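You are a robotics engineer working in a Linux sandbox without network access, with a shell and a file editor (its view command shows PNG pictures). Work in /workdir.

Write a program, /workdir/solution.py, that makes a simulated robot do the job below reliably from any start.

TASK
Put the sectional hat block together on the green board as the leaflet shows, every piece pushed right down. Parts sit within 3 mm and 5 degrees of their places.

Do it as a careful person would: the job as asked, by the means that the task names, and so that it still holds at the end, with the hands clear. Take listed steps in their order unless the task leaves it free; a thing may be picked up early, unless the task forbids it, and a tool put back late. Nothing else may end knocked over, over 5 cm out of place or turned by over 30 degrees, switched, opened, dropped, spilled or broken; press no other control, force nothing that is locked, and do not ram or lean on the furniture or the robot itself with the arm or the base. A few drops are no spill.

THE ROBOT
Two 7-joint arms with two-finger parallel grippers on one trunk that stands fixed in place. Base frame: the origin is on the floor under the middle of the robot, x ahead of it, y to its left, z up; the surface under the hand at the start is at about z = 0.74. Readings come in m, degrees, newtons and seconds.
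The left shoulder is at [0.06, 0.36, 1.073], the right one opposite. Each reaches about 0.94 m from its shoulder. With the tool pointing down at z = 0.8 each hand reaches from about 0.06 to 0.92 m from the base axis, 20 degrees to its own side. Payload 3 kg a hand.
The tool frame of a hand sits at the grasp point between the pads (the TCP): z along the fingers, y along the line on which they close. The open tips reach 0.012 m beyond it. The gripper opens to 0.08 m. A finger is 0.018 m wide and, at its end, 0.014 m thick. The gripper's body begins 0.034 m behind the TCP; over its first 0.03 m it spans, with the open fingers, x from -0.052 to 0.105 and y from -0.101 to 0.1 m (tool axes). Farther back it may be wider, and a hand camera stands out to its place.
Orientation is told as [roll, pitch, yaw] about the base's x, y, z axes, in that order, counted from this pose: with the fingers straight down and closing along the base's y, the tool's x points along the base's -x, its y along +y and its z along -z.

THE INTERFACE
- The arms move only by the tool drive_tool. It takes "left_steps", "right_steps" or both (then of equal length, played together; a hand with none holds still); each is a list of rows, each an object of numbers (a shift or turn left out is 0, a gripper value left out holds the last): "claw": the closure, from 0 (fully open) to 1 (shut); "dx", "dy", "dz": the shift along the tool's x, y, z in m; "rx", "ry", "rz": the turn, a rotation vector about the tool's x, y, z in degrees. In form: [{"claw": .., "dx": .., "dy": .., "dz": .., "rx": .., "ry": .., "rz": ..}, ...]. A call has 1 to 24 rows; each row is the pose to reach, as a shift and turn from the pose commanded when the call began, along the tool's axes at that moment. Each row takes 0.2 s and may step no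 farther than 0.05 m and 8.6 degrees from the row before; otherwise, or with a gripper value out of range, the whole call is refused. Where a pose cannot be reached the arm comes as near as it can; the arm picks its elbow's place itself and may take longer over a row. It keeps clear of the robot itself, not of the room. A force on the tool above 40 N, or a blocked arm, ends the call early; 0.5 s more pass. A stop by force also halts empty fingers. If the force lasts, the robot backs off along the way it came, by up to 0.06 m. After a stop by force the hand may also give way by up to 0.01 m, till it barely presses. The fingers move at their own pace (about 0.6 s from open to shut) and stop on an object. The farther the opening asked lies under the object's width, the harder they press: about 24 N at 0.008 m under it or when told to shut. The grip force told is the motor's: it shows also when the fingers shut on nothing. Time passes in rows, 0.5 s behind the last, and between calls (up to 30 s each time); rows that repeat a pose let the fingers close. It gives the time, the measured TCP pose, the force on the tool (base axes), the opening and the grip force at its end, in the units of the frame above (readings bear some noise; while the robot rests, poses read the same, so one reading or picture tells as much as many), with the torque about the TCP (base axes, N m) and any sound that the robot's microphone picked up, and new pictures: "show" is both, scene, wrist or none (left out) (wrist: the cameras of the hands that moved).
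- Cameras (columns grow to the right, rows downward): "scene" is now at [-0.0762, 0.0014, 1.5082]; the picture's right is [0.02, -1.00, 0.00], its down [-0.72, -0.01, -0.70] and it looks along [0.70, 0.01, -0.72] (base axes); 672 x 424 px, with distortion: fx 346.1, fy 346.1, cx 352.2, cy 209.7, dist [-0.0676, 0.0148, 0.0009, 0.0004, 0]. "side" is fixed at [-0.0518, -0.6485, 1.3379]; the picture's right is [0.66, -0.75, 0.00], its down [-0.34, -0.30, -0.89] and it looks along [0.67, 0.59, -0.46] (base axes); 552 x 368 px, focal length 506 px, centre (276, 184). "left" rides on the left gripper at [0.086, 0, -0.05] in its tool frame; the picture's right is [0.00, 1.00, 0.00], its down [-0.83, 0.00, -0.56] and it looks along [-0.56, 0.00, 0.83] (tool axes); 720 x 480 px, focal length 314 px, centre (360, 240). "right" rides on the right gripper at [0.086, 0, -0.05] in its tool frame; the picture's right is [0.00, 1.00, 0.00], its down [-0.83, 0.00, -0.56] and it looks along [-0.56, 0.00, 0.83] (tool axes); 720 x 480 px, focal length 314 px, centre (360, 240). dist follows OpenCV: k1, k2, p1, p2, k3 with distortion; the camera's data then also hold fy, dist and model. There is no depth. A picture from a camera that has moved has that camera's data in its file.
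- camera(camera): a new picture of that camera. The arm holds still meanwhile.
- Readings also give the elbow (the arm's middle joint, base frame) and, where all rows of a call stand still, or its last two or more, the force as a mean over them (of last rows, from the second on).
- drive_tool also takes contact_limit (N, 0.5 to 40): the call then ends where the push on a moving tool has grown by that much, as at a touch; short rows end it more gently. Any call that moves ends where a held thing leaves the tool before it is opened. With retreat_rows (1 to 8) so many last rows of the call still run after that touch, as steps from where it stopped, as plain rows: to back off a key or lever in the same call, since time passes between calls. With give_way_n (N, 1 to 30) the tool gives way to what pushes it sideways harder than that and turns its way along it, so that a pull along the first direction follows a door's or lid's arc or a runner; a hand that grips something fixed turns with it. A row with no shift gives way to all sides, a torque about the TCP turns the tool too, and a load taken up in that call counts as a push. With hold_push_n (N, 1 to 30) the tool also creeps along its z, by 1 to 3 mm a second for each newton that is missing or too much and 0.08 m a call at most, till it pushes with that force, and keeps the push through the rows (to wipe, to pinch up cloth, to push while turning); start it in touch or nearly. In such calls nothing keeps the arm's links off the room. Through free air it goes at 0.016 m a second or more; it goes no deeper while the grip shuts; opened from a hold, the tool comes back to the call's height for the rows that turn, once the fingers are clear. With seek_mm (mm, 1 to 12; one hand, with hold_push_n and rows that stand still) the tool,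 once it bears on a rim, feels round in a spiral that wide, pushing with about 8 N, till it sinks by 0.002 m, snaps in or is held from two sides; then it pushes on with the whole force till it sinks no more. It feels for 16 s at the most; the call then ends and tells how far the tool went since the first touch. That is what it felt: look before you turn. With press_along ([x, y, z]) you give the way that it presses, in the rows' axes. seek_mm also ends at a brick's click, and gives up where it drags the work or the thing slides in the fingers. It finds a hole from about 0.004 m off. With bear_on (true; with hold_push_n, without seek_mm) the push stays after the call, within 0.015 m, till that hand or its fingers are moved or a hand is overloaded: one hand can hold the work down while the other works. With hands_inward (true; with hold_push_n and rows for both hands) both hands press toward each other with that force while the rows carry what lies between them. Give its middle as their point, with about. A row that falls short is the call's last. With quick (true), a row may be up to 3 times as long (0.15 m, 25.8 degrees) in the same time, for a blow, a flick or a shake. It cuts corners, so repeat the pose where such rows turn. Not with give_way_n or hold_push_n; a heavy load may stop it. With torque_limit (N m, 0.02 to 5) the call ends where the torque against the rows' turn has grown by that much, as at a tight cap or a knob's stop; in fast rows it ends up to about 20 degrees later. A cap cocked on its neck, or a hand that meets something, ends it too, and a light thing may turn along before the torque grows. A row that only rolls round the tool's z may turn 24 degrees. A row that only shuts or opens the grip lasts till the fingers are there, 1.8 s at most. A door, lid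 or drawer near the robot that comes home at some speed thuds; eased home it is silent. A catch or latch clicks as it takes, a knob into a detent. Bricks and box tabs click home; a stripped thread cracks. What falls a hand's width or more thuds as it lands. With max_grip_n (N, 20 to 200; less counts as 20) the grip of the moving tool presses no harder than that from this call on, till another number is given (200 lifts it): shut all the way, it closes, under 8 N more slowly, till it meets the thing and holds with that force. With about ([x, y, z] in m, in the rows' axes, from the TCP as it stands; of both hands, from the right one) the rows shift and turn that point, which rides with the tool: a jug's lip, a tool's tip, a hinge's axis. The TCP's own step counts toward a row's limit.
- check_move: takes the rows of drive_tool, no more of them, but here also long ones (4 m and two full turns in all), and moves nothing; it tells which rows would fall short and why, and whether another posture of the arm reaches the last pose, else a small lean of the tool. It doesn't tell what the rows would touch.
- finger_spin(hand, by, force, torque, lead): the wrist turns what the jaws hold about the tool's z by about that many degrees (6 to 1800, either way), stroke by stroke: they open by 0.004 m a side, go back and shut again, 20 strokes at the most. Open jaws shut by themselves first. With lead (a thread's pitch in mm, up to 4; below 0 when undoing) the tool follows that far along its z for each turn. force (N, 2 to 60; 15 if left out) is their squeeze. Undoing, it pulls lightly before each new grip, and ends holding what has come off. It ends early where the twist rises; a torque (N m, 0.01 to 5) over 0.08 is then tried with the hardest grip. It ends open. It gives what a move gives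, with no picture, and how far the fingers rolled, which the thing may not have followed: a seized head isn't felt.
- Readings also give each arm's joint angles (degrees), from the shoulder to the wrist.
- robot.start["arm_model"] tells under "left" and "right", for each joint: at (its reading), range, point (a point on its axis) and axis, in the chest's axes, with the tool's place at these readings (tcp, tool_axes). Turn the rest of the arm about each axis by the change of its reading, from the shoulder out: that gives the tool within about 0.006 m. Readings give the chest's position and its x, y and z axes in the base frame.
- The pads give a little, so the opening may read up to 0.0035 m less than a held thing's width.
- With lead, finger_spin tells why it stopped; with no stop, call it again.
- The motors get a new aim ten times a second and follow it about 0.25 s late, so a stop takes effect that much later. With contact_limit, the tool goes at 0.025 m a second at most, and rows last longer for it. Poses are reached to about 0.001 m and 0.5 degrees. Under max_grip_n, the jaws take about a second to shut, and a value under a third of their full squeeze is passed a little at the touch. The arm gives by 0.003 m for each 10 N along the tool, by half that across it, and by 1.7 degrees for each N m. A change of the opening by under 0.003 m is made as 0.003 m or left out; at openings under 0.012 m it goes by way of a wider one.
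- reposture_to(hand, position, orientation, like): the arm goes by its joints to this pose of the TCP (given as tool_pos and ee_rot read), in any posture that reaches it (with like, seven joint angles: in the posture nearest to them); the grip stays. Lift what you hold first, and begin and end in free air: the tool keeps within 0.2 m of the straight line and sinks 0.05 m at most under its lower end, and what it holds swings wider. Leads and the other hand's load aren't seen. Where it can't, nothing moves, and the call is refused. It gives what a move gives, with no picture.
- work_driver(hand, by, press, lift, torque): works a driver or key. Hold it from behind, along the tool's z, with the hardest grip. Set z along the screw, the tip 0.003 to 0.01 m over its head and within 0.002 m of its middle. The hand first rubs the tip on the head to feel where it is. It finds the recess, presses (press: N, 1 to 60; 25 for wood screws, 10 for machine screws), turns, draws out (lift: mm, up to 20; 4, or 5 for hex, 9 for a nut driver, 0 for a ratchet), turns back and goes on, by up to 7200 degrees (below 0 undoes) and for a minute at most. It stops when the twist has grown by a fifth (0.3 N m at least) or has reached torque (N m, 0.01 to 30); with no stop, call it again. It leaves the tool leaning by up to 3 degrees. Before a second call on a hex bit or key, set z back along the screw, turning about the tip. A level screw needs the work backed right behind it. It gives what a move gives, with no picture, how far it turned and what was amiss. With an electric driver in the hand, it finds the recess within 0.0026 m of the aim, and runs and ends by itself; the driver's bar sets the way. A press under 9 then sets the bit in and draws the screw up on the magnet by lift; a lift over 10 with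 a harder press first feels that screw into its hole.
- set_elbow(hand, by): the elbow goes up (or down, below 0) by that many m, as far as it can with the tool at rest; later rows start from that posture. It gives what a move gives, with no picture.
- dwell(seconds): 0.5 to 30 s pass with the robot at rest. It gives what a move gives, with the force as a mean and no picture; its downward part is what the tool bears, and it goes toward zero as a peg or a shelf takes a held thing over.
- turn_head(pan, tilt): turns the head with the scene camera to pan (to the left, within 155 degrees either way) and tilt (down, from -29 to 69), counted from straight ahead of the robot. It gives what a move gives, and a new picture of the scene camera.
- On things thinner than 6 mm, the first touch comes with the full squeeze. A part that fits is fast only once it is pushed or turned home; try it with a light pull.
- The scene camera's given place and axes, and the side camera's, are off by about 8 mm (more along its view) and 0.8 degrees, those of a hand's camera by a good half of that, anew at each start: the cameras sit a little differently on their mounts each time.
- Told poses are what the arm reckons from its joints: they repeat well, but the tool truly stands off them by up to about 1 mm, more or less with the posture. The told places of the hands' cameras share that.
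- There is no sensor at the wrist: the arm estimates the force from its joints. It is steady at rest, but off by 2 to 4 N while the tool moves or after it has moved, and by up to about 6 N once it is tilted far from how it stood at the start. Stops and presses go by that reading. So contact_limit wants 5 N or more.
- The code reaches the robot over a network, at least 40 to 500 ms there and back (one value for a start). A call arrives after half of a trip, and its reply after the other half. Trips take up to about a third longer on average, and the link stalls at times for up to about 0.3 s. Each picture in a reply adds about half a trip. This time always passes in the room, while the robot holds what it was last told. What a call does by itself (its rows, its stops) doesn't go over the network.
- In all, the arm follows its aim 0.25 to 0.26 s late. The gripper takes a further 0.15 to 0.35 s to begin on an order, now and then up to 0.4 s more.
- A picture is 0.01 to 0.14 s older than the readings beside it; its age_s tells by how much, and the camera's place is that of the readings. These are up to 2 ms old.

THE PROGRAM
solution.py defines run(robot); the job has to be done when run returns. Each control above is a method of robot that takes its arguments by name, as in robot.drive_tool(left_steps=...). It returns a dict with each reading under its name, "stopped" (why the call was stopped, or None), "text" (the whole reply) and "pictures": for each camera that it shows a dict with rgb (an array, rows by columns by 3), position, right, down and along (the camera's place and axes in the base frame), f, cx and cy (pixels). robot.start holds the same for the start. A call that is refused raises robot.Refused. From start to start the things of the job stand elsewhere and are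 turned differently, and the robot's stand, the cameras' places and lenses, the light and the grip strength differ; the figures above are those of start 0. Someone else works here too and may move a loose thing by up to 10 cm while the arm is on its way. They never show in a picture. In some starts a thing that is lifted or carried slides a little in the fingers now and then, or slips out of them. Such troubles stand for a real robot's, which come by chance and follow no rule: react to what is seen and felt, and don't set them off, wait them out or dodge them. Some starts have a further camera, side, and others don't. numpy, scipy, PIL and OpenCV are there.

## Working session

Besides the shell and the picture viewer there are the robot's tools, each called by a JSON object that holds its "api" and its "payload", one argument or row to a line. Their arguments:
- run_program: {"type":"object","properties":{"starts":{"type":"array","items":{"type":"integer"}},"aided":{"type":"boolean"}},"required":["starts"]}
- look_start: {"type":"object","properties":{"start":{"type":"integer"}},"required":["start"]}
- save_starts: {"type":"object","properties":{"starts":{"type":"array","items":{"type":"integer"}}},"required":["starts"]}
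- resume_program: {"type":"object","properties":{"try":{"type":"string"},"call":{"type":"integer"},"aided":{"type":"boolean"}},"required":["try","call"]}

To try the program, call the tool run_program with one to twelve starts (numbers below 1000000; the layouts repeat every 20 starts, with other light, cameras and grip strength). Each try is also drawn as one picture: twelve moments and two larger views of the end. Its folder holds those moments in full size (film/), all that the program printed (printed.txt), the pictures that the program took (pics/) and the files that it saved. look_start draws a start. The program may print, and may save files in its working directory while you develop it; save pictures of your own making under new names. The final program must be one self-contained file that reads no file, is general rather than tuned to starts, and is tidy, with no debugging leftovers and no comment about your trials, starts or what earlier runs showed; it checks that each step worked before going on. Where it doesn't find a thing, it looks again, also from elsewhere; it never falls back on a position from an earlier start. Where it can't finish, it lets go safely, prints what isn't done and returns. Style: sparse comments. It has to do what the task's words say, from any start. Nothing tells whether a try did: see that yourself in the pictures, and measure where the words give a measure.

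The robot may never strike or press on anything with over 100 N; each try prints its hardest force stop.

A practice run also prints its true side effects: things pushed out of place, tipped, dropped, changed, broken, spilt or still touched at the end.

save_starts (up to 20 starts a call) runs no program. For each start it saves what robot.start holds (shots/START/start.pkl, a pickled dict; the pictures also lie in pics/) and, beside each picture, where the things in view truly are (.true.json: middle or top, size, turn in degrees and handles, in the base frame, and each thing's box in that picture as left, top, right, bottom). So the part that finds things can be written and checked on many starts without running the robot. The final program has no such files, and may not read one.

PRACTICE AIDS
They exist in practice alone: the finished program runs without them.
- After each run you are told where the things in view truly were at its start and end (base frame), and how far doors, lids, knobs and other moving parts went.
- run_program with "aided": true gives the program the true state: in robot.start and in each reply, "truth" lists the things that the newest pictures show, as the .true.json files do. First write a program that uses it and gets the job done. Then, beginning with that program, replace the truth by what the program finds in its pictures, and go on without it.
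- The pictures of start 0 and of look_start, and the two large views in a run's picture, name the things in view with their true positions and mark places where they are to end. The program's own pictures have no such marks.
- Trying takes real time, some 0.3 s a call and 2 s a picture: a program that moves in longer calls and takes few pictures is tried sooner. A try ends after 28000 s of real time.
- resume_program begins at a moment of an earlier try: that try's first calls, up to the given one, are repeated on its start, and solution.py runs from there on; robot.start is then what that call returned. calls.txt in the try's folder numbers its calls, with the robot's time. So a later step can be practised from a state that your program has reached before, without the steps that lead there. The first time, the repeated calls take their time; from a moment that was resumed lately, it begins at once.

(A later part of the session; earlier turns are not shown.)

```bash
cd /workdir && cat src/e_find.py src/f_arm.py
```

```text
class Hull:
    """For each wood, the space that shows its colour from all sides."""
    CELL = 0.004

    def __init__(self, views, board, low, high):
        self.low = np.array([*low, TABLE_Z - self.CELL])
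        axes = [np.arange(a, b, self.CELL) for a, b in zip(self.low, (*high, TABLE_Z + 0.2))]
        self.grid, seen = np.stack(np.meshgrid(*axes, indexing="ij"), -1), []
        for view in views:
            colours = cv2.GaussianBlur(view.rgb, (0, 0), 1.0)
            woods = np.stack([likeness(colours, wood) for wood in TINTS], -1)
            # A piece of another wood may be in front, so that counts for a little.
            woods = np.maximum(woods, 0.4 * woods.max(-1, keepdims=True)).astype(np.float32)
            woods[view.fingers > 0] = np.nan
            pixels = view.project(self.grid.reshape(len(self.grid), -1, 3))
            seen.append(np.where(view.contains(pixels, 1)[..., None], view.sample(woods, pixels), np.nan))
        self.filled = np.nan_to_num(np.sort(seen, 0)[:3].mean(0)).reshape(*self.grid.shape[:3], -1)
        self.filled[(edge_distance(board, self.grid) < 0) | (self.grid[..., 2] < furniture_height(board, self.grid) - 0.001)] = 0

    def erase(self, piece):
        near = np.linalg.norm(self.grid - apply(piece.pose, piece.shape.core), axis=-1) < 0.11
        near[near] = piece.shape.contains(apply(inverse(piece.pose), self.grid[near]), 0.004)
        self.filled[near] = 0

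    def score(self, shape, poses, count):
        """High where the piece's surface is in the hull and its surroundings are not."""
        some = slice(None, None, len(shape.points) // count + 1)
        points, normals = shape.points[some], unit(shape.faces[some].sum(1))
        shells = np.vstack([points - 0.002 * normals, points + 0.008 * normals])
        cells = (poses[:, :3, :3] @ shells.T + (poses[:, :3, 3] - self.low)[..., None]) / self.CELL + 0.5
        index = np.ravel_multi_index(tuple(cells.astype(int).swapaxes(0, 1)), self.grid.shape[:3], "clip")
        inside, outside = self.filled[..., list(TINTS).index(shape.wood)].ravel()[index].reshape(len(poses), 2, -1).mean(2).T
        return inside - 0.6 * outside

    def climb(self, shape, poses, freedom, rng):
        """Improves each pose by random steps; gives the scores and poses, the best first."""
        core = shift(*shape.core)
        for size in np.geomspace(1.5, 0.25, 10):
            steps = rng.normal(size=(16, 6)) * freedom * size * [1, 1, 1, 1.5, 1.5, 1.5]
            steps = np.array([np.eye(4)] + [core @ twist(step) @ inverse(core) for step in steps])
            tries = poses[:, None] @ steps
            scores = self.score(shape, tries.reshape(-1, 4, 4), 100).reshape(len(poses), -1)
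            poses = tries[np.arange(len(poses)), scores.argmax(1)]
        order = np.argsort(-scores.max(1))
        return scores.max(1)[order], poses[order]

    def places(self, shape, tumbled):
        """Spots where the piece may be, each with the clearly different poses that it may have there."""
        rng, count = np.random.default_rng(0), 40000 if tumbled else 15000
        filled = self.filled[..., list(TINTS).index(shape.wood)] > 0.6
        height = TABLE_Z + SLOT_FLOOR * (shape is SLIP) + shape.core[2]
        cores = self.grid[filled & (tumbled or np.abs(self.grid[..., 2] - height) < 0.6 * self.CELL)]
        if not len(cores):
            return []
        cores, turns = rng.choice(cores, count), rng.normal(size=(count, 4))
        if tumbled:
            turns[::2, :2] *= 0.25
        else:
            turns[:, :2], cores[:, 2] = 0, height
        poses = np.tile(np.eye(4), (count, 1, 1))
        poses[:, :3, :3], poses[:, :3, 3] = Rotation.from_quat(turns).as_matrix(), cores
        poses = poses @ shift(*-shape.core)
        freedom = np.multiply(FREE, [1] * 6 if tumbled else [1, 1, 0, 0, 0, 1])
        order = np.argsort(-self.score(shape, poses, 50))
        cells = (cores[order, :2] / 0.04).round()
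        best = np.concatenate([order[(cells == cell).all(1)][:25] for cell in np.unique(cells[:300], axis=0)])
        spots = []
        for score, pose in zip(*self.climb(shape, poses[best], freedom, rng)):
            core = apply(pose, shape.core)
            if score > 0.35 and len(spots) < 5 and all(np.linalg.norm(core - other) > 0.025 for other, _ in spots):
                twins = [pose @ shift(*shape.core) @ turn(*angles) @ shift(*-shape.core)
                         for angles in Rotation.create_group("O" if tumbled else "C4").as_rotvec(degrees=True)]
                scores, twins = self.climb(shape, np.array([pose] + twins), freedom / 2, rng)
                kept = []
                for twin in twins[scores > scores[0] - 0.13]:
                    if len(kept) < 10 and not any(is_near(twin, other, 1, 30) for other in kept):
                        kept.append(twin)
                spots.append((core, kept))
        return [poses for _, poses in spots]


def locate(shape, hull, views, solids, relief=None, seats=()):
    """The pose in which the pictures bear the piece out best, with its support. Given the relief,
    the piece may also have tumbled or may stick in one of the seats."""

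    def refined(pose, spread):
        return fit_piece(shape, pose, views, spread, (0.008, 0.005, 0.003, 0.002, 0.002), solids, shift(*apply(pose, shape.core)))

    def settled(pose):
        pose, support = refined(pose, FREE)
        if shape.holes and pose[2, 2] < 0:
            pose, support = refined(pose @ shift(z=shape.height) @ turn(x=180), FREE)
        flat = laid_flat(shape, pose)
        propped = relief.clearance(pose, shape.skin) < 0.004 and not is_near(pose, flat, 0.005, 4)
        return [(pose, support - 0.05)] * int(propped) + [refined(flat, FLAT) for _ in range(int(is_near(pose, flat, 0.012, 12)))]

    def rounds():
        for poses in hull.places(shape, False):
            yield [refined(pose, FLAT) for pose in poses]
        if relief:
            for poses in hull.places(shape, True):
                yield [found for pose in poses for found in settled(pose)]
            yield [found for seat in seats for z in np.arange(0, shape.height, 0.01) for found in settled(shift(z=z) @ seat)]

    best = (None, 0.0)
    for fits in rounds():
        best = max([best, *fits], key=lambda found: found[1])
        if best[1] > (0.75 if relief else 0.62):
            break
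    return best


class Trouble(Exception):
    """A step did not work out."""


LEGS = np.array([np.interp(range(73), (0, 14, 58, 72), weights) for weights in np.eye(4)]).T
ASIDES = np.array([np.zeros(6)] + [np.r_[apply(turn(z=heading), (-length, 0, 0)), 0, 0, 0]
                                   for heading in range(0, 360, 30) for length in (0.05, 0.11, 0.19)])


class Arm:
    def __init__(self, robot, side):
        self.robot, self.side = robot, side
        self.sign = 1 if side == "left" else -1
        self.mount = np.eye(4)
        self.balance = 1.0
        self.board = None
        self.load = None
        self.stopped = None
        self.avoided = []
        self.read(robot.start)
        self.camera = inverse(self.pose) @ View(robot.start["pictures"][side]).told
        self.shoulder = np.add(robot.start["chest position"], robot.start["arm_model"][side]["point"][0])
        self.rest = shift(0.36, 0.48 * self.sign, 1.02) @ stance()

    def read(self, reply):
        roll, pitch, yaw = reply[self.side + "_ee_rot"]
        self.pose = self.aim = shift(*reply[self.side + "_tool_pos"]) @ stance(yaw, pitch, roll)
        self.force = np.array(reply[self.side + "_force"])
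        self.opening = reply[self.side + "_opening"]
        self.joints = reply[self.side + "_joint angles"]
        self.reply = reply

    def strain(self, poses):
        """A cost that grows as the arm nears its full stretch or the end of its last joint."""
        axis = poses[..., :3, 2]
        back = self.shoulder - poses[..., :3, 3] + 0.207 * axis
        toward = unit(back - dots(back, axis)[..., None] * axis)
        stretch = np.linalg.norm(back - 0.088 * toward, axis=-1)
        spin = np.degrees(np.arctan2(dots(toward, poses[..., :3, 1]), dots(toward, poses[..., :3, 0])))
        spin = np.abs(wrap(spin + 45 * self.sign))
        cost = (np.maximum(stretch - 0.685, 0) / 0.012) ** 2 + (np.maximum(spin - 120, 0) / 16) ** 2
        for pose in self.avoided:
            cost = cost + 8 * (np.abs((poses - pose) / [0.15, 0.15, 0.15, 0.012]).max((-1, -2)) < 1)
        return np.where((stretch < 0.713) & (stretch > 0.17) & (spin < 152), cost, np.inf)

    def angles(self, pose):
        """Yaw, pitch and roll, with the yaw on the branch that the last joint can reach."""
        roll, pitch, yaw = Rotation.from_matrix((pose @ TOOL_DOWN)[:3, :3]).as_euler("xyz", degrees=True)
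        x, y = pose[:2, 3] - self.shoulder[:2]
        middle = np.degrees(np.arctan2(y, x)) - 45 * self.sign
        return np.array([middle + wrap(yaw - middle), pitch, roll])

    def drive(self, poses, opening=None, **options):
        """Plays the poses as rows; tells whether they ran through without a stop."""
        for first in range(0, len(poses), 24):
            batch, back = poses[first:first + 24], inverse(self.aim)
            rows = [dict(zip(("dx", "dy", "dz", "rx", "ry", "rz"), untwist(back @ p).tolist())) for p in batch]
            if opening is not None:
                for row in rows:
                    row["claw"] = float(np.clip(1 - opening / 0.08, 0, 1))
            self.read(self.robot.drive_tool(**{self.side + "_steps": rows}, **options))
            self.stopped = None if "left the tool" in str(self.reply["stopped"]) else self.reply["stopped"]
            self.check_load()
            if self.stopped or not self.is_at(batch[-1]):
                break
            if self.is_at(batch[-1], 0.002, 1.0):
                self.aim = batch[-1] @ twist(0.3 * untwist(inverse(batch[-1]) @ self.pose))
        return not self.stopped

    def check_load(self):
        if self.load and self.reply[self.side + "_gripper_force"] < 8:
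            self.read(self.robot.dwell(seconds=1.5))
        if self.load and self.opening < self.load.width / 2:
            (piece, held, _), self.load = self.load, None
            piece.pose = self.pose @ held
            raise Trouble(f"the {piece.shape.name} slipped out of the fingers")

    def coordinates(self, pose):
        return np.r_[pose[:3, 3], self.angles(pose)]

    def line(self, goal, step):
        return poses_along([self.coordinates(self.aim), self.coordinates(goal)], step)

    def is_at(self, goal, within=0.005, degrees=2.0):
        return is_near(self.pose, goal, within, degrees)

    def move(self, goal, step=0.03, opening=None, **options):
        """Goes straight to the goal; tells whether it arrived."""
        for _ in range(3):
            if not self.drive(self.line(goal, step), opening, **options):
                return False
            if self.is_at(goal):
                return True
        return False

    def go(self, goal, step=0.03, opening=None, **options):
        if not self.move(goal, step, opening, **options):
            self.fail(goal)

    def fail(self, goal):
        self.avoided.append(goal)
        raise Trouble(f"the {self.side} hand did not get through: {self.stopped or 'out of reach'}")

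    def lift_elbow(self):
        """Long moves let the elbow wander sideways; this brings it back up."""
        x, y, _ = unit((self.pose[:3, 3] - 0.207 * self.pose[:3, 2] - self.shoulder) * [1, 1, 0])
        if abs(np.dot(self.reply[self.side + "_elbow"] - self.shoulder, [-y, x, 0])) > 0.06:
            self.read(self.robot.set_elbow(hand=self.side, by=0.3))

    def is_twisted(self):
        return abs(self.joints[2]) > 55

    def park(self, relief):
        """Goes to the resting place and takes the arm's natural posture there."""
        if not self.is_at(self.rest, 0.02, 10):
            try:
                self.travel(relief, self.rest)
            except Trouble:
                if self.pose[2, 3] < 0.9:
                    raise
        if abs(self.joints[2]) > 20 or not self.is_at(self.rest, 0.02, 10):
            self.read(self.robot.reposture_to(hand=self.side, position=self.rest[:3, 3].tolist(), orientation=[0, 0, 0],
                                              like=[-20, -40, 0, 160, 0, 65, -20]))

    def rise(self, height):
        self.go(shift(z=height) @ self.aim, 0.015)

    def grip(self, opening):
        self.drive([self.aim] * 2, opening)

    def look(self):
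        view = View(self.robot.camera(camera=self.side)["pictures"][self.side], self.mount, self.balance)
        view.tool = view.told @ inverse(self.camera)
        for corners in finger_corners(self.opening):
            grown = corners + 0.0015 * np.sign(corners - corners.mean(0))
            view.solids.append((hull_planes(grown), view.tool))
            cv2.fillConvexPoly(view.fingers, cv2.convexHull(view.project(apply(view.tool, grown)).astype(np.int32)), 1)
        return view

    def viewpoint(self, relief, target, distance, yaw, pitch):
        """A free and reachable tool pose, near the wished yaw and pitch, that looks at the target."""
        sight = np.array([-np.sin(np.radians(22)), 0, np.cos(np.radians(22))])
        offsets = np.array(list(product(range(-180, 180, 15), range(-30, 31, 10), (0, 0.05, 0.1))))
        poses = np.array([shift(*target) @ stance(yaw + a, pitch + b)
                          @ shift(*(-(distance + c) * sight - self.camera[:3, 3])) for a, b, c in offsets])
        cost = ((offsets / [30, 12, 0.04]) ** 2).sum(1) + self.strain(poses)
        cost[(relief.clearance(poses, hand_points(0.08)) < 0.012) | (poses[:, 2, 3] < TABLE_Z + 0.11)] = np.inf
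        return poses[cost.argmin()] if np.isfinite(cost.min()) else None

    def fingertips(self, relief, spots):
        """The best tool pose for touching the first spot with the closed fingertips and going on through
        the others, and its cost."""
        offsets = np.array(list(product(range(-180, 180, 15), range(-36, 37, 6))))
        yaw = self.angles(self.pose)[0]
        tools = np.array([shift(z=0.009 * abs(np.sin(np.radians(b)))) @ stance(yaw + a, b) @ shift(z=-0.012) for a, b in offsets])
        cost = ((offsets / [120, 12]) ** 2).sum(1)
        for spot in spots:
            cost += self.strain(moved(tools, spot)) / len(spots)
            cost[relief.clearance(moved(tools, spot), HAND_POINTS[HAND_POINTS[:, 2] < 0]) < 0.003] = np.inf
        return cost.min(), moved(tools[cost.argmin()], spots[0])

    def routes(self, relief, goal, points, asides):
        """Ways to the goal in three legs, of which the middle one turns the hand, and their costs; asides tell
        where the legs meet. A load stays low, and is best kept off other things and off the table's edges."""
        first, last = self.coordinates(self.pose), self.coordinates(goal)
        stops = LEGS @ np.array([[first, first + a, last + b, last] for a, b in asides])
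        turns = np.array([stance(*angles) for angles in stops[0, :, 3:]])
        level = stops[..., 2] - relief.clearance(moved(turns, stops[..., :3]), points, bool(self.load)) + 0.02
        steps = np.linalg.norm(np.diff(stops, axis=1) * [1, 1, 0, 0.001, 0.001, 0.001], axis=-1)
        if self.load:
            along = np.pad(steps.cumsum(1), ((0, 0), (1, 0)))
            level[:, -1] = last[2]
            stops[..., 2] = (level[:, None] - 3 * np.maximum(np.abs(along[:, None] - along[..., None]) - 0.035, 0)).max(-1)
        else:
            stops[..., 2] = np.maximum(stops[..., 2], level.max(1, keepdims=True))
        poses = moved(turns, stops[..., :3])
        steps = np.c_[stops[:, 0, 2] - first[2], np.hypot(steps, np.diff(stops[..., 2]))]
        harm = 0.1 + (relief.fall_risk(poses @ self.load.held, self.load.piece.shape) if self.load else 0)
        return stops, (steps * harm).sum(1) + 0.02 * np.minimum(self.strain(poses), 100).mean(1)

    def route(self, relief, goal, opening):
        points = hand_points(0.08 if opening else self.opening)
        if self.load:
            points = np.vstack([points, apply(self.load.held, self.load.piece.shape.skin)])
        choices, best = ASIDES if self.load else ASIDES[:4], [ASIDES[0], ASIDES[3]]
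        for end in (0, 1, 0):
            asides = np.array([best] * len(choices))
            asides[:, end] = choices
            best = asides[self.routes(relief, goal, points[::3], asides)[1].argmin()]
        return self.routes(relief, goal, points, [best])[0][0]

    def travel(self, relief, goal, opening=None):
        """Goes up as far as it must, across and down."""
        for _ in range(4):
            if self.is_at(goal):
                break
            stops = self.route(relief, goal, opening)
            if stops[0, 2] > self.pose[2, 3] + 0.002:
                self.rise(stops[0, 2] - self.pose[2, 3])
            poses = poses_along([self.coordinates(self.aim), *stops[1:], self.coordinates(goal)], 0.02 if self.load else 0.03)
            for batch in np.array_split(poses, len(poses) // 24 + 1):
                arrived = self.drive(batch, opening) and self.is_at(batch[-1])
                self.lift_elbow()
                if not arrived:
                    break
            if self.stopped:
                break
        if self.stopped or not self.is_at(goal):
            self.fail(goal)
```

```bash
cd /workdir && cat src/g_plan.py
```

```text
class Relief:
    """Heights of all that stands on the table, widened by a few millimetres."""
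    CELL = 0.002
    GRID = plane_grid((0.0, -0.9), (1.2, 0.9), 0.0, CELL)

    def __init__(self, board, pieces, slots):
        self.board = board
        self.heights = furniture_height(board, self.GRID).astype(np.float32)
        length, width, thickness = BOARD_SIZE
        blocks = [(box_corners((-length / 2, length / 2), (-width / 2, width / 2), (-thickness, 0)), board)]
        blocks += [(box_corners((x - 0.004, x + 0.004), (y - 0.004, y + 0.004), (0, z)), board) for x, y, z in PEGS]
        blocks += [(box_corners((-0.016, 0.016), (-0.046, 0.046), (-SLOT_FLOOR, 0.017)), slot) for slot in slots]
        for corners, pose in blocks:
            self.add(corners, [hull_planes(corners)], pose)
        for piece in pieces:
            self.add(piece.shape.corners, piece.shape.solids, piece.pose)
        disc = cv2.getStructuringElement(cv2.MORPH_ELLIPSE, (5, 5))
        self.heights = cv2.dilate(self.heights, disc)
        self.wider = cv2.dilate(self.heights, disc)

    def cells(self, points):
        index = ((points[..., :2] - self.GRID[0, 0, :2]) / self.CELL + 0.5).astype(int)
        return np.clip(index, 0, np.array(self.heights.shape) - 1)

    def add(self, corners, solids, pose):
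        cells = self.cells(apply(pose, corners))
        window = tuple(slice(a, b + 1) for a, b in zip(cells.min(0), cells.max(0)))
        for planes in solids:
            bottom, top = chords(planes @ inverse(pose), self.GRID[window], UP)
            self.heights[window] = np.maximum(self.heights[window], np.where(top > bottom, top, 0))

    def gaps(self, points, wide=False):
        cells = self.cells(points)
        return points[..., 2] - (self.wider if wide else self.heights)[cells[..., 0], cells[..., 1]]

    def clearance(self, poses, points, wide=False):
        """How far each pose could sink before one of its points touches something."""
        return self.gaps(apply(poses, points), wide).min(-1)

    def fall_risk(self, poses, shape):
        """How bad it would be to lose a piece at each pose."""
        points = shape.skin[::5]
        height = apply(poses, points)[..., 2].min(-1) - TABLE_Z
        over_things = self.clearance(poses, points, True) < height - 0.003
        near_edge = np.clip(1.5 - edge_distance(self.board, poses[..., :3, 3]) / (0.05 + height), 0, 1)
        return 10 * height * (1 + 3 * over_things + 10 * near_edge)


# An ending holds a cost for each grasp; its seat is None where the piece is only set down on the table.
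Ending = namedtuple("Ending", "arm goal seat costs")
# With a skew the hand comes askew and the piece turns into it; air is the piece's pose for a handover.
Plan = namedtuple("Plan", "cost piece arm grasp skew ending air", defaults=[None] * 5)
Load = namedtuple("Load", "piece held width")
SKEWS = (np.eye(4), turn(z=15), turn(z=-15), turn(x=10), turn(x=-10))


def cheapest(plans):
    return min(plans, key=lambda plan: plan.cost)


def slip_way(goal, rock, early=0.012):
    """Poses in which a slip enters its gap edge first, which nudges the wedge to the middle, and then
    dips into the brim with one end (rock: 1 or -1) before the other. The table is in mm and degrees."""
    #       out  along  up  lean  rock
    table = [(7, 0, 81, 20, 0), (7, 0, 74.3, 20, 0), (-2, 0, 71.3, 20, 0), (-2, 0, 69, 10, 0), (-1.2, 0, 65, 0, 0),
             (0, 0, 46, 0, 0), (0, -4, 30, 0, 7), (0, -4, 16, 0, 7), (0, 5, 16, 0, 7), (0, 3, 15, 0, 0),
             (0, 2, 1000 * early, 0, 0)]
    steps = [np.interp(np.linspace(0, 10, 31), range(11), column) for column in np.array(table).T]
    corner = shift(-0.003, 0.071 * rock)
    return [goal @ shift(out / 1000, rock * along / 1000, up / 1000) @ corner @ turn(-rock * dip, -lean) @ inverse(corner)
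            for out, along, up, lean, dip in zip(*steps)]


def way_out(tools):
    """The steepest direction in which the open fingers slide off a piece."""
    closing = tools[..., :3, 1]
    return unit(UP - closing * closing[..., 2:])


def finger_room(skew):
    return 0.024 if skew else 0.012


def pose_costs(arm, tools):
    tilt = tilt_of(tools @ TOOL_DOWN)
    return np.where(tilt < 64, (tilt / 25) ** 2 + arm.strain(tools), np.inf)


def pick_costs(arm, relief, shape, pose, skew=0):
    """What each grasp costs on a piece at the pose; the relief is without that piece."""
    tools = pose @ shape.grasps @ SKEWS[skew]
    cost = shape.costs / 2 + pose_costs(arm, tools) + 6 * bool(skew)
    cost[bool(skew) & (shape.widths + finger_room(skew) > 0.085)] = np.inf
    away = way_out(pose @ shape.grasps)
    checks = [(0, False, np.inf)] + [(back, False, np.inf) for back in (0.015, 0.04) if tilt_of(pose) > 3] + [(0, True, 1)]
    for back, wide, price in checks:
        usable = np.nonzero(cost < 40)[0]
        room = relief.clearance(moved(tools[usable], back * away[usable]), hand_points(shape.widths[usable] + finger_room(skew)), wide)
        cost[usable[room < 0.001]] += price
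    return np.where(cost < 40, cost, np.inf)


def release_height(relief, tools, width):
    """How far above its place a piece has to be let go, for the hand to stay clear."""
    return np.maximum(0.001 - relief.clearance(tools, hand_points(width + 0.008)), 0)


def seat_costs(arm, relief, shape, goal):
    tools = goal @ shape.grasps
    cost = shape.costs / 2 + pose_costs(arm, tools)
    if shape is SLIP:
        cost += np.min([arm.strain(np.array(slip_way(goal, rock))[::3, None] @ shape.grasps).max(0) for rock in (-1, 1)], 0)
    usable = np.isfinite(cost)
    early = release_height(relief, tools[usable], shape.widths[usable])
    cost[usable] += np.where(early > shape.drop, np.inf, early / 0.005)
    return cost


def free_spots(board, relief, shape):
    """Poses on the bare table in front of the board in which the piece has room around it."""
    reach = np.linalg.norm(shape.corners[:, :2], axis=1).max() + 0.02
    disc = plane_grid((-reach, -reach), (reach + 0.001, reach + 0.001), 0.001, 0.008).reshape(-1, 3)
    disc = disc[np.linalg.norm(disc[:, :2], axis=1) <= reach]
    spots = [shift(x, y, TABLE_Z) for x, y, _ in apply(board, box_corners(np.arange(-0.28, 0, 0.02), np.arange(-0.4, 0.41, 0.04), [0]))]
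    spots = [spot for spot in spots if relief.clearance(spot, disc) > 0]
    wishes = apply(board, [(-0.22, y, 0) for y in (0, -0.15, 0.15)])
    return [min(spots, key=lambda spot: np.linalg.norm(spot[:3, 3] - wish)) @ turn(z=yaw)
            for wish in wishes if spots for yaw in range(0, 360, 30)]


def strokes(board, relief, piece):
    """Level shifts of a piece, first those that rub on nothing and end in the open in front of the board."""
    points = apply(piece.pose, piece.shape.skin[::3])
    around = np.array([apply(turn(z=heading), (1, 0, 0)) for heading in range(0, 360, 15)])

    def overlap(offsets):
        return np.clip(-relief.gaps(points + offsets[..., None, :]) - 0.002, 0, 0.05).mean((-1, -2))

    shifts = np.vstack([length * around for length in (0.03, 0.06, 0.1)])
    rub = overlap(shifts[:, None] * np.linspace(0.2, 1, 5)[:, None])
    crowd = overlap(shifts[:, None] + np.vstack([0.02 * around[::3], 0.045 * around[::2]]))
    ends = piece.core() + shifts
    away = np.linalg.norm((ends - apply(board, (-0.22, 0, 0)))[:, :2], axis=1)
    return shifts[np.argsort(300 * rub + 50 * crowd + away + 10 * np.maximum(0.09 - edge_distance(board, ends), 0))]


def hands_gap(first, first_width, second, second_width):
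    """How far two hands on one piece keep apart, also while one of them comes or goes."""
    relative = inverse(first) @ second
    first_width, second_width = first_width + 0.01, second_width + 0.01
    return np.minimum(hand_gap(apply(relative, hand_points(second_width)), first_width),
                      hand_gap(apply(inverse(relative), hand_points(first_width)), second_width))


class Planner:
    """Finds the cheapest next move for one loose piece: straight to a seat, by way of the table,
    or from hand to hand."""

    def __init__(self, arms, board, relief, piece):
        self.arms, self.board, self.relief, self.piece, self.shape = arms, board, relief, piece, piece.shape
        self.taking = {arm: np.array([pick_costs(arm, relief, self.shape, piece.pose, skew) for skew in range(len(SKEWS))])
                       for arm in arms}
        self.spots = None

    def plan(self, seat):
        goals = [(arm, seat_pose(arm.board, self.shape, seat + flip))
                 for arm in self.arms for flip in ((0, 180) if self.shape is WEDGE else (0,))]
        endings = [Ending(arm, goal, seat, seat_costs(arm, self.relief, self.shape, goal)) for arm, goal in goals]
        least = min(ending.costs.min() for ending in endings)
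        plan = cheapest(map(self.with_one_hand, endings))
        if plan.cost > least + 6 and self.shape is not SLIP:
            endings += self.table_endings(endings)
            plan = cheapest(map(self.with_one_hand, endings))
        if plan.cost > least + 30:
            plan = cheapest([plan, *(self.with_handover(arm, endings) for arm in self.arms)])
        return plan

    def table_endings(self, seatings):
        if self.spots is None:
            self.spots = [(spot, {arm: pick_costs(arm, self.relief, self.shape, spot) for arm in self.arms})
                          for spot in free_spots(self.board, self.relief, self.shape)]
        return [Ending(arm, spot, None, there[arm] + 5 + min((there[end.arm] + end.costs).min() for end in seatings))
                for spot, there in self.spots for arm in self.arms]

    def with_one_hand(self, ending):
        cost = self.taking[ending.arm] + ending.costs
        skew, grasp = np.unravel_index(cost.argmin(), cost.shape)
        return Plan(cost.min(), self.piece, ending.arm, grasp, skew, ending)

    def with_handover(self, giver, endings):
        grasps, widths = self.shape.grasps, self.shape.widths
        endings = [ending for ending in endings if ending.arm is not giver]
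        onward = np.array([ending.costs for ending in endings])
        cost = self.taking[giver].min(0)[:, None] + onward.min(0) + self.shape.costs[:, None] / 2
        between = np.degrees(np.arccos(np.clip(grasps[:, :3, 2] @ grasps[:, :3, 2].T, -1, 1)))
        cost[(between < 50) | (between > 125)] = np.inf
        pairs = np.argsort((cost + (between / 50) ** 2).ravel())[:min(np.isfinite(cost).sum(), 30000)]
        plans = [Plan(np.inf, self.piece)]
        for start in range(0, len(pairs), 500):
            first, second = np.unravel_index(pairs[start:start + 500], cost.shape)
            gaps = hands_gap(grasps[first], widths[first], grasps[second], widths[second])
            for a, b, gap in zip(first[gaps > 0.001], second[gaps > 0.001], gaps[gaps > 0.001]):
                ending = endings[onward[:, b].argmin()]
                extra, air = self.meeting(giver, a, ending.arm, b)
                extra += 15 + max(0.01 - gap, 0) / 0.002
                plans.append(Plan(cost[a, b] + extra, self.piece, giver, a, self.taking[giver][:, a].argmin(), ending, air))
            if sum(np.isfinite(plan.cost) for plan in plans) > 150:
                break
        return cheapest(plans)

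    def meeting(self, giver, first, taker, second):
        """The piece's best pose in the air for two grasps, each hand coming from its own side, and its cost."""
        tools = self.shape.grasps[[first, second]]
        up, left = -unit(tools[0, :3, 2] + tools[1, :3, 2]), giver.sign * unit(tools[1, :3, 2] - tools[0, :3, 2])
        frame = shift(*tools[:, :3, 3].mean(0))
        frame[:3, :3] = np.column_stack([np.cross(left, up), left, up])
        poses = MEETINGS @ inverse(frame)
        cost = MEETING_COSTS.copy()
        for arm, tool in zip((giver, taker), tools):
            cost += pose_costs(arm, poses @ tool)
        for k in np.argsort(cost)[:np.isfinite(cost).sum()]:
            if min(self.relief.clearance(poses[k] @ tools, hand_points(0.08)).min(),
                   self.relief.clearance(poses[k], self.shape.skin)) > 0.02:
                return cost[k], poses[k]
        return np.inf, None


MEETING_GRID = box_corners((0.42, 0.48), (0.87, 0.92), range(-45, 46, 15))
MEETINGS = np.array([flat_pose(x, 0, z, yaw) for x, z, yaw in MEETING_GRID])
MEETING_COSTS = (((MEETING_GRID - [0.42, 0.87, 0]) / [0.1, 0.05, 25]) ** 2).sum(1)
```

```bash
cd /workdir && cat src/h_job.py
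```

```text
class Bench:
    """What is known of the board and the pieces, and the looking that it takes."""

    def __init__(self, robot):
        self.robot = robot
        self.arms = [Arm(robot, "left"), Arm(robot, "right")]
        self.board = None
        self.pieces = []
        self.slots = []
        self.searches = 0

    def relief(self, without=None):
        return Relief(self.board, [p for p in self.pieces if p is not without], self.slots)

    def solids(self, without=None):
        return [solid for p in self.pieces if p is not without for solid in p.solids()]

    def seated(self):
        return [p for p in self.pieces if p.seat is not None]

    def loose(self, shape):
        return [p for p in self.pieces if p.shape is shape and p.seat is None]

    def open_seats(self, shape):
        return [seat for seat in shape.seats if all(p.shape is not shape or p.seat != seat for p in self.pieces)]

    def missing(self):
        """The kinds of the pieces whose places are not known, the most distinct first."""
        return [shape for shape in (END, LONG_BRIM, SHORT_BRIM, SIDE, SLIP, WEDGE)
                for _ in shape.seats[sum(p.shape is shape for p in self.pieces):]]

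    def nearest_arm(self, place):
        return min(self.arms, key=lambda arm: np.linalg.norm(arm.shoulder[:2] - place))

    def use(self, arm):
        """Clears the way for one arm."""
        for other in self.arms:
            if other is not arm or other.is_twisted():
                other.park(self.relief(other.load and other.load.piece))

    def look_around(self, arm, target, distance, wishes):
        self.use(arm)
        relief, views = self.relief(), []
        for yaw, pitch in wishes:
            pose = arm.viewpoint(relief, target, distance, yaw * arm.sign, pitch)
            if pose is not None:
                arm.travel(relief, pose, 0.08)
                views.append(arm.look())
        return views

    def find_board(self):
        for arm in self.arms:
            arm.go(shift(z=max(0, 1.04 - arm.pose[2, 3])) @ arm.pose)
            arm.go(arm.rest)
        score, self.board = search_board(View(self.robot.camera(camera="scene")["pictures"]["scene"]), (0.35, -0.4), (0.9, 0.4))
        log("scene", round(score, 2), fmt(self.board))
        for arm in self.arms:
            views = self.look_around(arm, self.board[:3, 3], 0.3, [(0, 0)])
            score, self.board = search_board(views[0], self.board[:2, 3] - 0.08, self.board[:2, 3] + 0.08)
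            views += self.look_around(arm, self.board[:3, 3], 0.25, [(0, -15), (-75, 10), (-150, 12)])
            arm.mount, arm.board, share = calibrate(views, self.board)
            self.board, arm.balance = arm.board, table_tint(views, arm.board)
            log(arm.side, mm(untwist(arm.mount)), fmt(arm.board), round(score, 2), round(share, 2))
            self.survey(arm)

    def survey(self, arm):
        views = []
        for aside, wishes in ((0.28, [(-150, 15), (-75, 15), (0, 15)]), (0.44, [(45, 5), (-30, 20), (-105, 15)])):
            views += self.look_around(arm, self.board[:3, 3] + [-0.05, aside * arm.sign, 0.03], 0.32, wishes)
        self.detect(views, self.board[:2, 3] + [-0.05, 0.36 * arm.sign], 0.3, False)

    def scan(self, place):
        """Searches the surroundings of a place."""
        wishes = [(45, 10), (-30, 25), (-100, 25), (-165, 20), (-60, -20)]
        self.detect(self.look_around(self.nearest_arm(place), np.r_[place, TABLE_Z + 0.03], 0.28, wishes), place, 0.2, True)

    def search(self, place):
        """Scans a place, then more and more of the table until all pieces are found."""
        self.scan(place)
        grid = apply(self.board, box_corners((-0.2, 0), (-0.42, -0.21, 0, 0.21, 0.42), [0]))[:, :2]
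        for spot in sorted(grid, key=lambda spot: np.linalg.norm(spot - place)):
            if self.missing():
                self.scan(spot)
        self.searches += bool(self.missing())

    def detect(self, views, middle, reach, tumbled):
        """Forgets loose pieces that have left their places, and finds the missing ones."""
        if len(views) < 3:
            return
        for piece in [p for p in self.pieces if p.seat is None and np.abs(p.core()[:2] - middle).max() < reach]:
            if sum(view.contains(view.project(piece.core()), 40) for view in views) >= 3:
                if fit_piece(piece.shape, piece.pose, views, NUDGED, (0.003, 0.002), self.solids(piece))[1] < 0.35:
                    log("  forget", piece.shape.name, fmt(piece.pose))
                    self.pieces.remove(piece)
        hull = Hull(views, self.board, middle - reach, middle + reach)
        for piece in self.pieces:
            hull.erase(piece)
        for shape in self.missing():
            seats = [seat_pose(self.board, shape, seat) for seat in self.open_seats(shape)]
            seats = [seat for seat in seats if np.abs(seat[:2, 3] - middle).max() < reach]
            pose, support = locate(shape, hull, views, self.solids(), self.relief() if tumbled else None, seats)
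            if support > 0.45:
                self.pieces.append(Piece(shape, pose))
                hull.erase(self.pieces[-1])
                self.found(self.pieces[-1], support, views)
        slots = [p.pose for p in self.loose(SLIP) if p.stands()]
        self.slots = slots if len(slots) >= len(self.slots) else self.slots


class Job(Bench):
    def __init__(self, robot):
        super().__init__(robot)
        self.piece = None
        self.last_seen = None
        self.presses, self.drags = Counter(), Counter()

    def plan(self, shape):
        """The next move for a kind of piece; one that has fallen comes first."""
        loose, seats, plans = self.loose(shape), self.open_seats(shape), {}
        for piece in loose:
            planner = Planner(self.arms, self.board, self.relief(piece), piece)
            plans.update({(piece, seat): planner.plan(seat) for seat in seats})
        pairings = [[plans[pair] for pair in zip(loose, order)] for order in permutations(seats)]
        pairing = min(pairings, key=lambda pairing: sum(min(plan.cost, 200) for plan in pairing))
        return min(pairing, key=lambda plan: (plan.piece.stands(), plan.cost))

    def pick(self, plan):
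        arm, piece, shape = plan.arm, plan.piece, plan.piece.shape
        grasp = shape.grasps[plan.grasp]
        tool, away = grasp @ SKEWS[plan.skew], way_out(piece.pose @ grasp)
        self.use(arm)
        relief, backs = self.relief(), np.arange(0.01, 0.15, 0.004)
        room = relief.clearance(moved(piece.pose @ tool, np.outer(backs, away))[:, None], hand_points(np.array([0, 0.03, 0.06, 0.08])))
        back = backs[np.argmax(np.minimum(room.min(1), 0.009))]
        arm.travel(relief, moved(piece.pose @ tool, (back + 0.08) * away), 0.08)
        views, pose = [], piece.pose
        for extra in (0.08, 0.005):
            arm.go(moved(pose @ tool, (back + extra) * away))
            views.append(arm.look())
            pose = self.refit(piece, views)
        piece.pose = pose
        self.take(arm, piece, plan.grasp, plan.skew, back * away)

    def refit(self, piece, views, hands=()):
        """The pose of a piece that is about to be taken."""
        others, frame = [*self.solids(piece), *hands], shift(*piece.core())
        spread = FLAT if piece.rests() else NUDGED
        pose, _ = fit_piece(piece.shape, piece.pose, views, spread, (0.005, 0.003, 0.0015, 0.001), others, frame)
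        _, support = fit_piece(piece.shape, pose, views[-1:], spread, (0.002, 0.001), others, frame)
        log("  pre", mm(untwist(inverse(piece.pose) @ pose)), round(support, 2))
        if support < 0.27:
            raise Trouble(f"the {piece.shape.name} is no longer in its place")
        return pose

    def take(self, arm, piece, grasp, skew, offset):
        """Slides the fingers over the piece from the offset and closes them."""
        shape, width = piece.shape, piece.shape.widths[grasp]
        tool = piece.pose @ shape.grasps[grasp] @ SKEWS[skew]
        arm.go(moved(tool, offset), opening=width + finger_room(skew))
        arm.grip(width + finger_room(skew))
        arm.go(tool, 0.005, contact_limit=12)
        arm.grip(0)
        if not max(width - 0.005, 0.003) < arm.opening < width + 0.003:
            arm.avoided.append(tool)
            raise Trouble(f"the fingers did not close on the {shape.name}")
        view = arm.look()
        pose, support = fit_piece(shape, view.tool @ SKEWS[skew] @ inverse(view.tool) @ piece.pose, [view],
                                  (0.0007, 0.003, 0.0007, 0.7, 0.5, 3), (0.003, 0.002, 0.001, 0.001), self.solids(piece), view.tool)
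        log("  shut", mm(untwist(inverse(piece.pose) @ pose)), round(support, 2), arm.opening)
        arm.load = Load(piece, inverse(view.tool) @ pose, arm.opening)

    def refit_load(self, arm):
        """Looks how the piece sits in the fingers now, for it may have slid or swung between the pads."""
        piece, held, width = arm.load
        view = arm.look()
        pose, support = fit_piece(piece.shape, view.tool @ held, [view], (0.0007, 0.0004, 0.0007, 0.7, 1.5, 0.7),
                                  (0.002, 0.001, 0.001), frame=view.tool)
        fits = [fit_piece(piece.shape, view.tool @ shift(x, 0, z) @ turn(y=angle) @ held, [view],
                          (0.004, 0.0005, 0.004, 1, 4, 1), (0.005, 0.003, 0.002, 0.001), frame=view.tool)
                for x, z, angle in product((-0.008, 0, 0.008), (0, 0.008), range(-24, 25, 8))]
        other, better = max(fits, key=lambda found: found[1])
        log("  held", mm(untwist(inverse(view.tool) @ pose @ inverse(held))), round(support, 2),
            mm(untwist(inverse(view.tool) @ other @ inverse(held))), round(better, 2), "SLID" * int(better > support + 0.08))
        arm.load = Load(piece, inverse(view.tool) @ (other if better > support + 0.08 else pose), width)
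        self.check_held(arm, view)
        return view

    def hand_over(self, plan):
        giver, taker, piece, shape = plan.arm, plan.ending.arm, plan.piece, plan.piece.shape
        relief = self.relief(piece)
        giver.travel(relief, plan.air @ inverse(giver.load.held))
        view = self.refit_load(giver)
        piece.pose = view.tool @ giver.load.held
        tools = piece.pose @ shape.grasps
        gaps = hands_gap(view.tool, giver.load.width, tools, shape.widths)
        cost = plan.ending.costs + pose_costs(taker, tools) + np.maximum(0.01 - gaps, 0) / 0.002
        cost[(gaps < -0.001) | (tools[:, 1, 2] * taker.sign > 0)] = np.inf
        if np.isinf(cost.min()):
            raise Trouble(f"the {shape.name} cannot be handed over")
        grasp = cost.argmin()
        away = -tools[grasp, :3, 2]
        log("  hand over", round(cost.min(), 1), "gap %.1f" % (gaps[grasp] * 1e3), taker.angles(tools[grasp]).round())
        taker.travel(relief, moved(tools[grasp], 0.1 * away), 0.08)
        try:
            taker.go(moved(tools[grasp], 0.06 * away), 0.015)
            piece.pose = self.refit(piece, [taker.look()], view.solids)
            self.take(taker, piece, grasp, 0, 0.05 * away)
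            giver.load = None
        finally:
            free = giver if taker.load else taker
            free.grip(free.opening + 0.012)
            free.go(free.aim @ shift(z=-0.1), 0.01)
            free.park(relief)
        self.refit_load(taker)
        self.use(taker)

    def line_up(self, ending, hover):
        """Brings the piece to the hovering pose by sight; returns its goal as the last picture shows it."""
        arm, goal = ending.arm, ending.goal
        for _ in range(3):
            view = self.refit_load(arm)
            if ending.seat is not None:
                board, support = fit_board(arm.board, [view], (0.001, 0.001, 0.0003, 0.05, 0.05, 0.3), (0.003, 0.002, 0.001),
                                           self.seated(), Piece(arm.load.piece.shape, view.tool @ arm.load.held).solids())
                log("  board", mm(untwist(inverse(arm.board) @ board)), round(support, 2))
                goal = board @ inverse(arm.board) @ ending.goal if support > 0.3 else ending.goal
            tool = hover @ goal @ inverse(arm.load.held)
            aligned = arm.is_at(tool, 0.003, 2.5)
            arm.go(tool)
            if aligned:
                break
        return goal

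    def lower(self, ending, relief, goal, hover, attempt):
        """Lowers the piece into its place; tells whether it went down."""
        arm, shape, grip = ending.arm, ending.arm.load.piece.shape, inverse(ending.arm.load.held)
        early = release_height(relief, goal @ grip, arm.load.width)
        if shape is SLIP and ending.seat is not None:
            ways = sorted((slip_way(goal, rock, early) for rock in (-1, 1)), key=lambda way: arm.strain(way @ grip).sum())
            way = ways[attempt % 2 if np.isfinite(arm.strain(ways[1] @ grip).sum()) else 0]
            arm.go(way[0] @ grip, 0.01)
        else:
            start, level = hover[:3, 3], shape.entry[1]
            stops = [start] + [(*start[:2], level), (0, 0, level)] * int(start[:2].any()) + [(0, 0, early or -0.001)]
            way = moved(goal, polyline(stops, 24))

        def is_down():
            height = (arm.pose @ arm.load.held)[2, 3] - goal[2, 3]
            log("  down early %.1f" % (early * 1e3), mm(untwist(inverse(goal) @ arm.pose @ arm.load.held)), st(arm))
            return height < min(early + 0.004, shape.drop + 0.003)

        arm.drive([pose @ grip for pose in way], contact_limit=15)
        if ending.seat is None:
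            return True
        if attempt and shape is not SLIP and not is_down():
            arm.drive([arm.aim] * 2, hold_push_n=10, seek_mm=2 + 2 * attempt, press_along=(-arm.aim[2, :3]).tolist())
        return is_down()

    def deliver(self, ending):
        arm, goal = ending.arm, ending.goal
        piece, shape = arm.load.piece, arm.load.piece.shape
        relief = self.relief(piece)
        above = max(-relief.clearance(goal, shape.skin), release_height(relief, goal @ inverse(arm.load.held), arm.load.width))
        if ending.seat is not None and shape in (WEDGE, SLIP):
            above = max(above, CROWN_HEIGHT)
        hover = shift(*goal[:2, 0] * shape.entry[0] * (ending.seat is not None), above + 0.018)
        arm.travel(relief, hover @ goal @ inverse(arm.load.held))
        for attempt in range(4):
            goal = self.line_up(ending, hover)
            if self.lower(ending, relief, goal, hover, attempt):
                break
            arm.rise(hover[2, 3] + goal[2, 3] - (arm.pose @ arm.load.held)[2, 3])
        else:
            raise Trouble(f"the {shape.name} did not go down")
        width, arm.load = arm.load.width, None
        arm.grip(width + ({WEDGE: 0.0012, SLIP: 0.003}.get(shape, 0.008) if ending.seat is not None else 0.008))
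        piece.pose = ending.goal
        arm.rise(max(0.024 + apply(goal, shape.corners)[:, 2].max() - arm.pose[2, 3], 0.01))

    def set_down(self, arm):
        """Puts what the hand holds on the free table, upright if it can."""
        piece, held, width = arm.load
        relief, shape = self.relief(piece), piece.shape
        under_hand = shift(z=-apply(stance() @ held, shape.corners)[:, 2].min()) @ stance() @ held
        goals = np.array([spot @ pose for pose in (np.eye(4), under_hand) for spot in free_spots(self.board, relief, shape)])
        if len(goals):
            tools = goals @ inverse(held)
            cost = pose_costs(arm, tools) + tilt_of(goals) + 1000 * release_height(relief, tools, width)
            if np.isfinite(cost.min()):
                return self.deliver(Ending(arm, goals[cost.argmin()], None, None))
        raise Trouble(f"there is no room for the {shape.name}")

    def press(self, arm, piece, seat):
        """Pushes the piece down with the closed fingertips; tells how far it still stands proud."""
        shape = piece.shape
        x = {LONG_BRIM: 0.0945, SHORT_BRIM: 0.1085, END: 0.052, SIDE: 0.044}.get(shape, shape.radius)
        relief = self.relief()
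        cost, tool = arm.fingertips(relief, apply(arm.board @ turn(z=seat), [(x, 0, shape.height)]))
        if np.isinf(cost):
            raise Trouble(f"the {shape.name} is out of reach")
        arm.travel(relief, shift(z=0.026) @ tool)
        arm.grip(0)
        arm.move(shift(z=-0.003) @ tool, 0.004, contact_limit=15)
        proud = arm.pose[2, 3] - tool[2, 3]
        log("  press", round(proud * 1e3, 1), st(arm))
        if proud > 0.002:
            arm.drive([arm.aim] * 15, hold_push_n=25)
            proud = arm.pose[2, 3] - tool[2, 3]
            log("  push", round(proud * 1e3, 1), st(arm))
        arm.rise(0.025)
        return proud

    def drag(self, piece):
        """Slides a piece that no hand can take toward the open table, with the closed fingertips on top of it."""
        relief, skin = self.relief(), apply(piece.pose, piece.shape.skin)
        self.drags[piece.shape] += 1
        for stroke in strokes(self.board, self.relief(piece), piece)[2 * (self.drags[piece.shape] - 1):40]:
            spot = piece.core() - unit(stroke) * min(0.012, 0.2 * np.ptp(skin[:, 2]))
            spot[2] = skin[np.linalg.norm((skin - spot)[:, :2], axis=1) < 0.016, 2].max(initial=spot[2])
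            way = [spot + share * stroke - [0, 0, 0.015 * share * (not piece.rests())] for share in np.linspace(0, 1, 6)]
            cost, tool, arm = min(((*arm.fingertips(relief, way), arm) for arm in self.arms), key=lambda touch: touch[0])
            if cost < 20:
                break
        else:
            raise Trouble(f"no hand can get at the {piece.shape.name}")
        log("== drag", piece.shape.name, arm.side, stroke.round(3), round(cost, 1), "from", fmt(piece.pose))
        self.use(arm)
        arm.travel(relief, shift(z=0.03) @ tool)
        arm.grip(0)
        arm.move(shift(z=-0.015) @ tool, 0.004, contact_limit=6)
        log("  touch %.1f" % ((arm.pose[2, 3] - tool[2, 3]) * 1e3), st(arm))
        arm.drive(arm.line(moved(arm.aim, stroke), 0.005), hold_push_n=6, press_along=(-arm.aim[2, :3]).tolist())
        log("  dragged", mm(untwist(inverse(tool) @ arm.pose)), st(arm))
        piece.pose = moved(piece.pose, stroke)
        arm.rise(0.04)

    def finish(self, arm, piece, seat, seen=False):
        """Presses the piece home and checks it by touch and by sight."""
        self.use(arm)
        self.presses[piece.shape, seat] += 1
        proud, goal = self.press(arm, piece, seat), seat_pose(arm.board, piece.shape, seat)
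        views = self.look_around(arm, apply(goal, piece.shape.core), 0.2, [(arm.angles(arm.pose)[0] * arm.sign, 10)])
        pose, support = fit_piece(piece.shape, goal, views, (0.002, 0.002, 0.0003, 0.1, 0.1, 2), (0.003, 0.002, 0.001),
                                  self.solids(piece))
        log("  inspect", mm(untwist(inverse(goal) @ pose)), round(support, 2))
        self.check_seated(Piece(piece.shape, goal), views)
        if abs(proud) > 0.0025 or not (seen or support > 0.3 and fits_seat(piece.shape, goal, pose)):
            raise Trouble(f"the {piece.shape.name} is not down in its place")
        piece.pose, piece.seat = goal, seat

    def advance(self, shape):
        """Makes one move toward seating a kind of piece."""
        if not self.loose(shape):
            raise Trouble(f"a {shape.name} is nowhere to be seen")
        for piece, seat in product(self.loose(shape), self.open_seats(shape)):
            goal = seat_pose(self.board, shape, seat)
            if fits_seat(shape, goal, piece.pose, shape.drop + 0.005) and self.presses[shape, seat] < 2:
                self.piece = piece
                return self.finish(self.nearest_arm(goal[:2, 3]), piece, seat, fits_seat(shape, goal, piece.pose))
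        plan = self.plan(shape)
        self.piece = plan.piece
        if np.isinf(plan.cost):
            self.drag(plan.piece)
            return self.recover()
        self.describe(plan)
        self.pick(plan)
        if plan.air is not None:
            self.hand_over(plan)
        self.deliver(plan.ending)
        if plan.ending.seat is not None:
            self.finish(plan.ending.arm, plan.piece, plan.ending.seat)

    def free_hands(self):
        for arm in self.arms:
            if not arm.load and arm.pose[2, 3] < TABLE_Z + 0.12:
                if arm.opening > 0.003:
                    arm.grip(arm.opening + 0.01)
                away = way_out(arm.pose)
                arm.go(moved(arm.aim, (TABLE_Z + 0.13 - arm.pose[2, 3]) * away / away[2]), 0.015)
        for arm in self.arms:
            if arm.load:
                self.set_down(arm)

    def recover(self):
        """Frees the hands, and looks anew for the piece that was in work and for any other that is missing."""
        self.free_hands()
        if self.piece:
            self.pieces.remove(self.piece)
            self.last_seen, self.piece = self.piece.core()[:2], None
        self.search(self.last_seen)

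    def build(self):
        self.find_board()
        troubles, unsure = 0, bool(self.missing())
        self.last_seen = self.board[:2, 3] + [-0.05, 0.4 if {LONG_BRIM, SHORT_BRIM} & set(self.missing()) else -0.4]
        for shape in LEAFLET_ORDER:
            while self.open_seats(shape):
                try:
                    if unsure:
                        self.recover()
                    self.advance(shape)
                    self.piece, unsure = None, False
                except Trouble as trouble:
                    troubles, unsure = troubles + 1, True
                    log("TROUBLE", trouble)
                    if troubles > 12 or self.searches > 2 or self.drags[shape] > 5:
                        return
        self.use(None)
```

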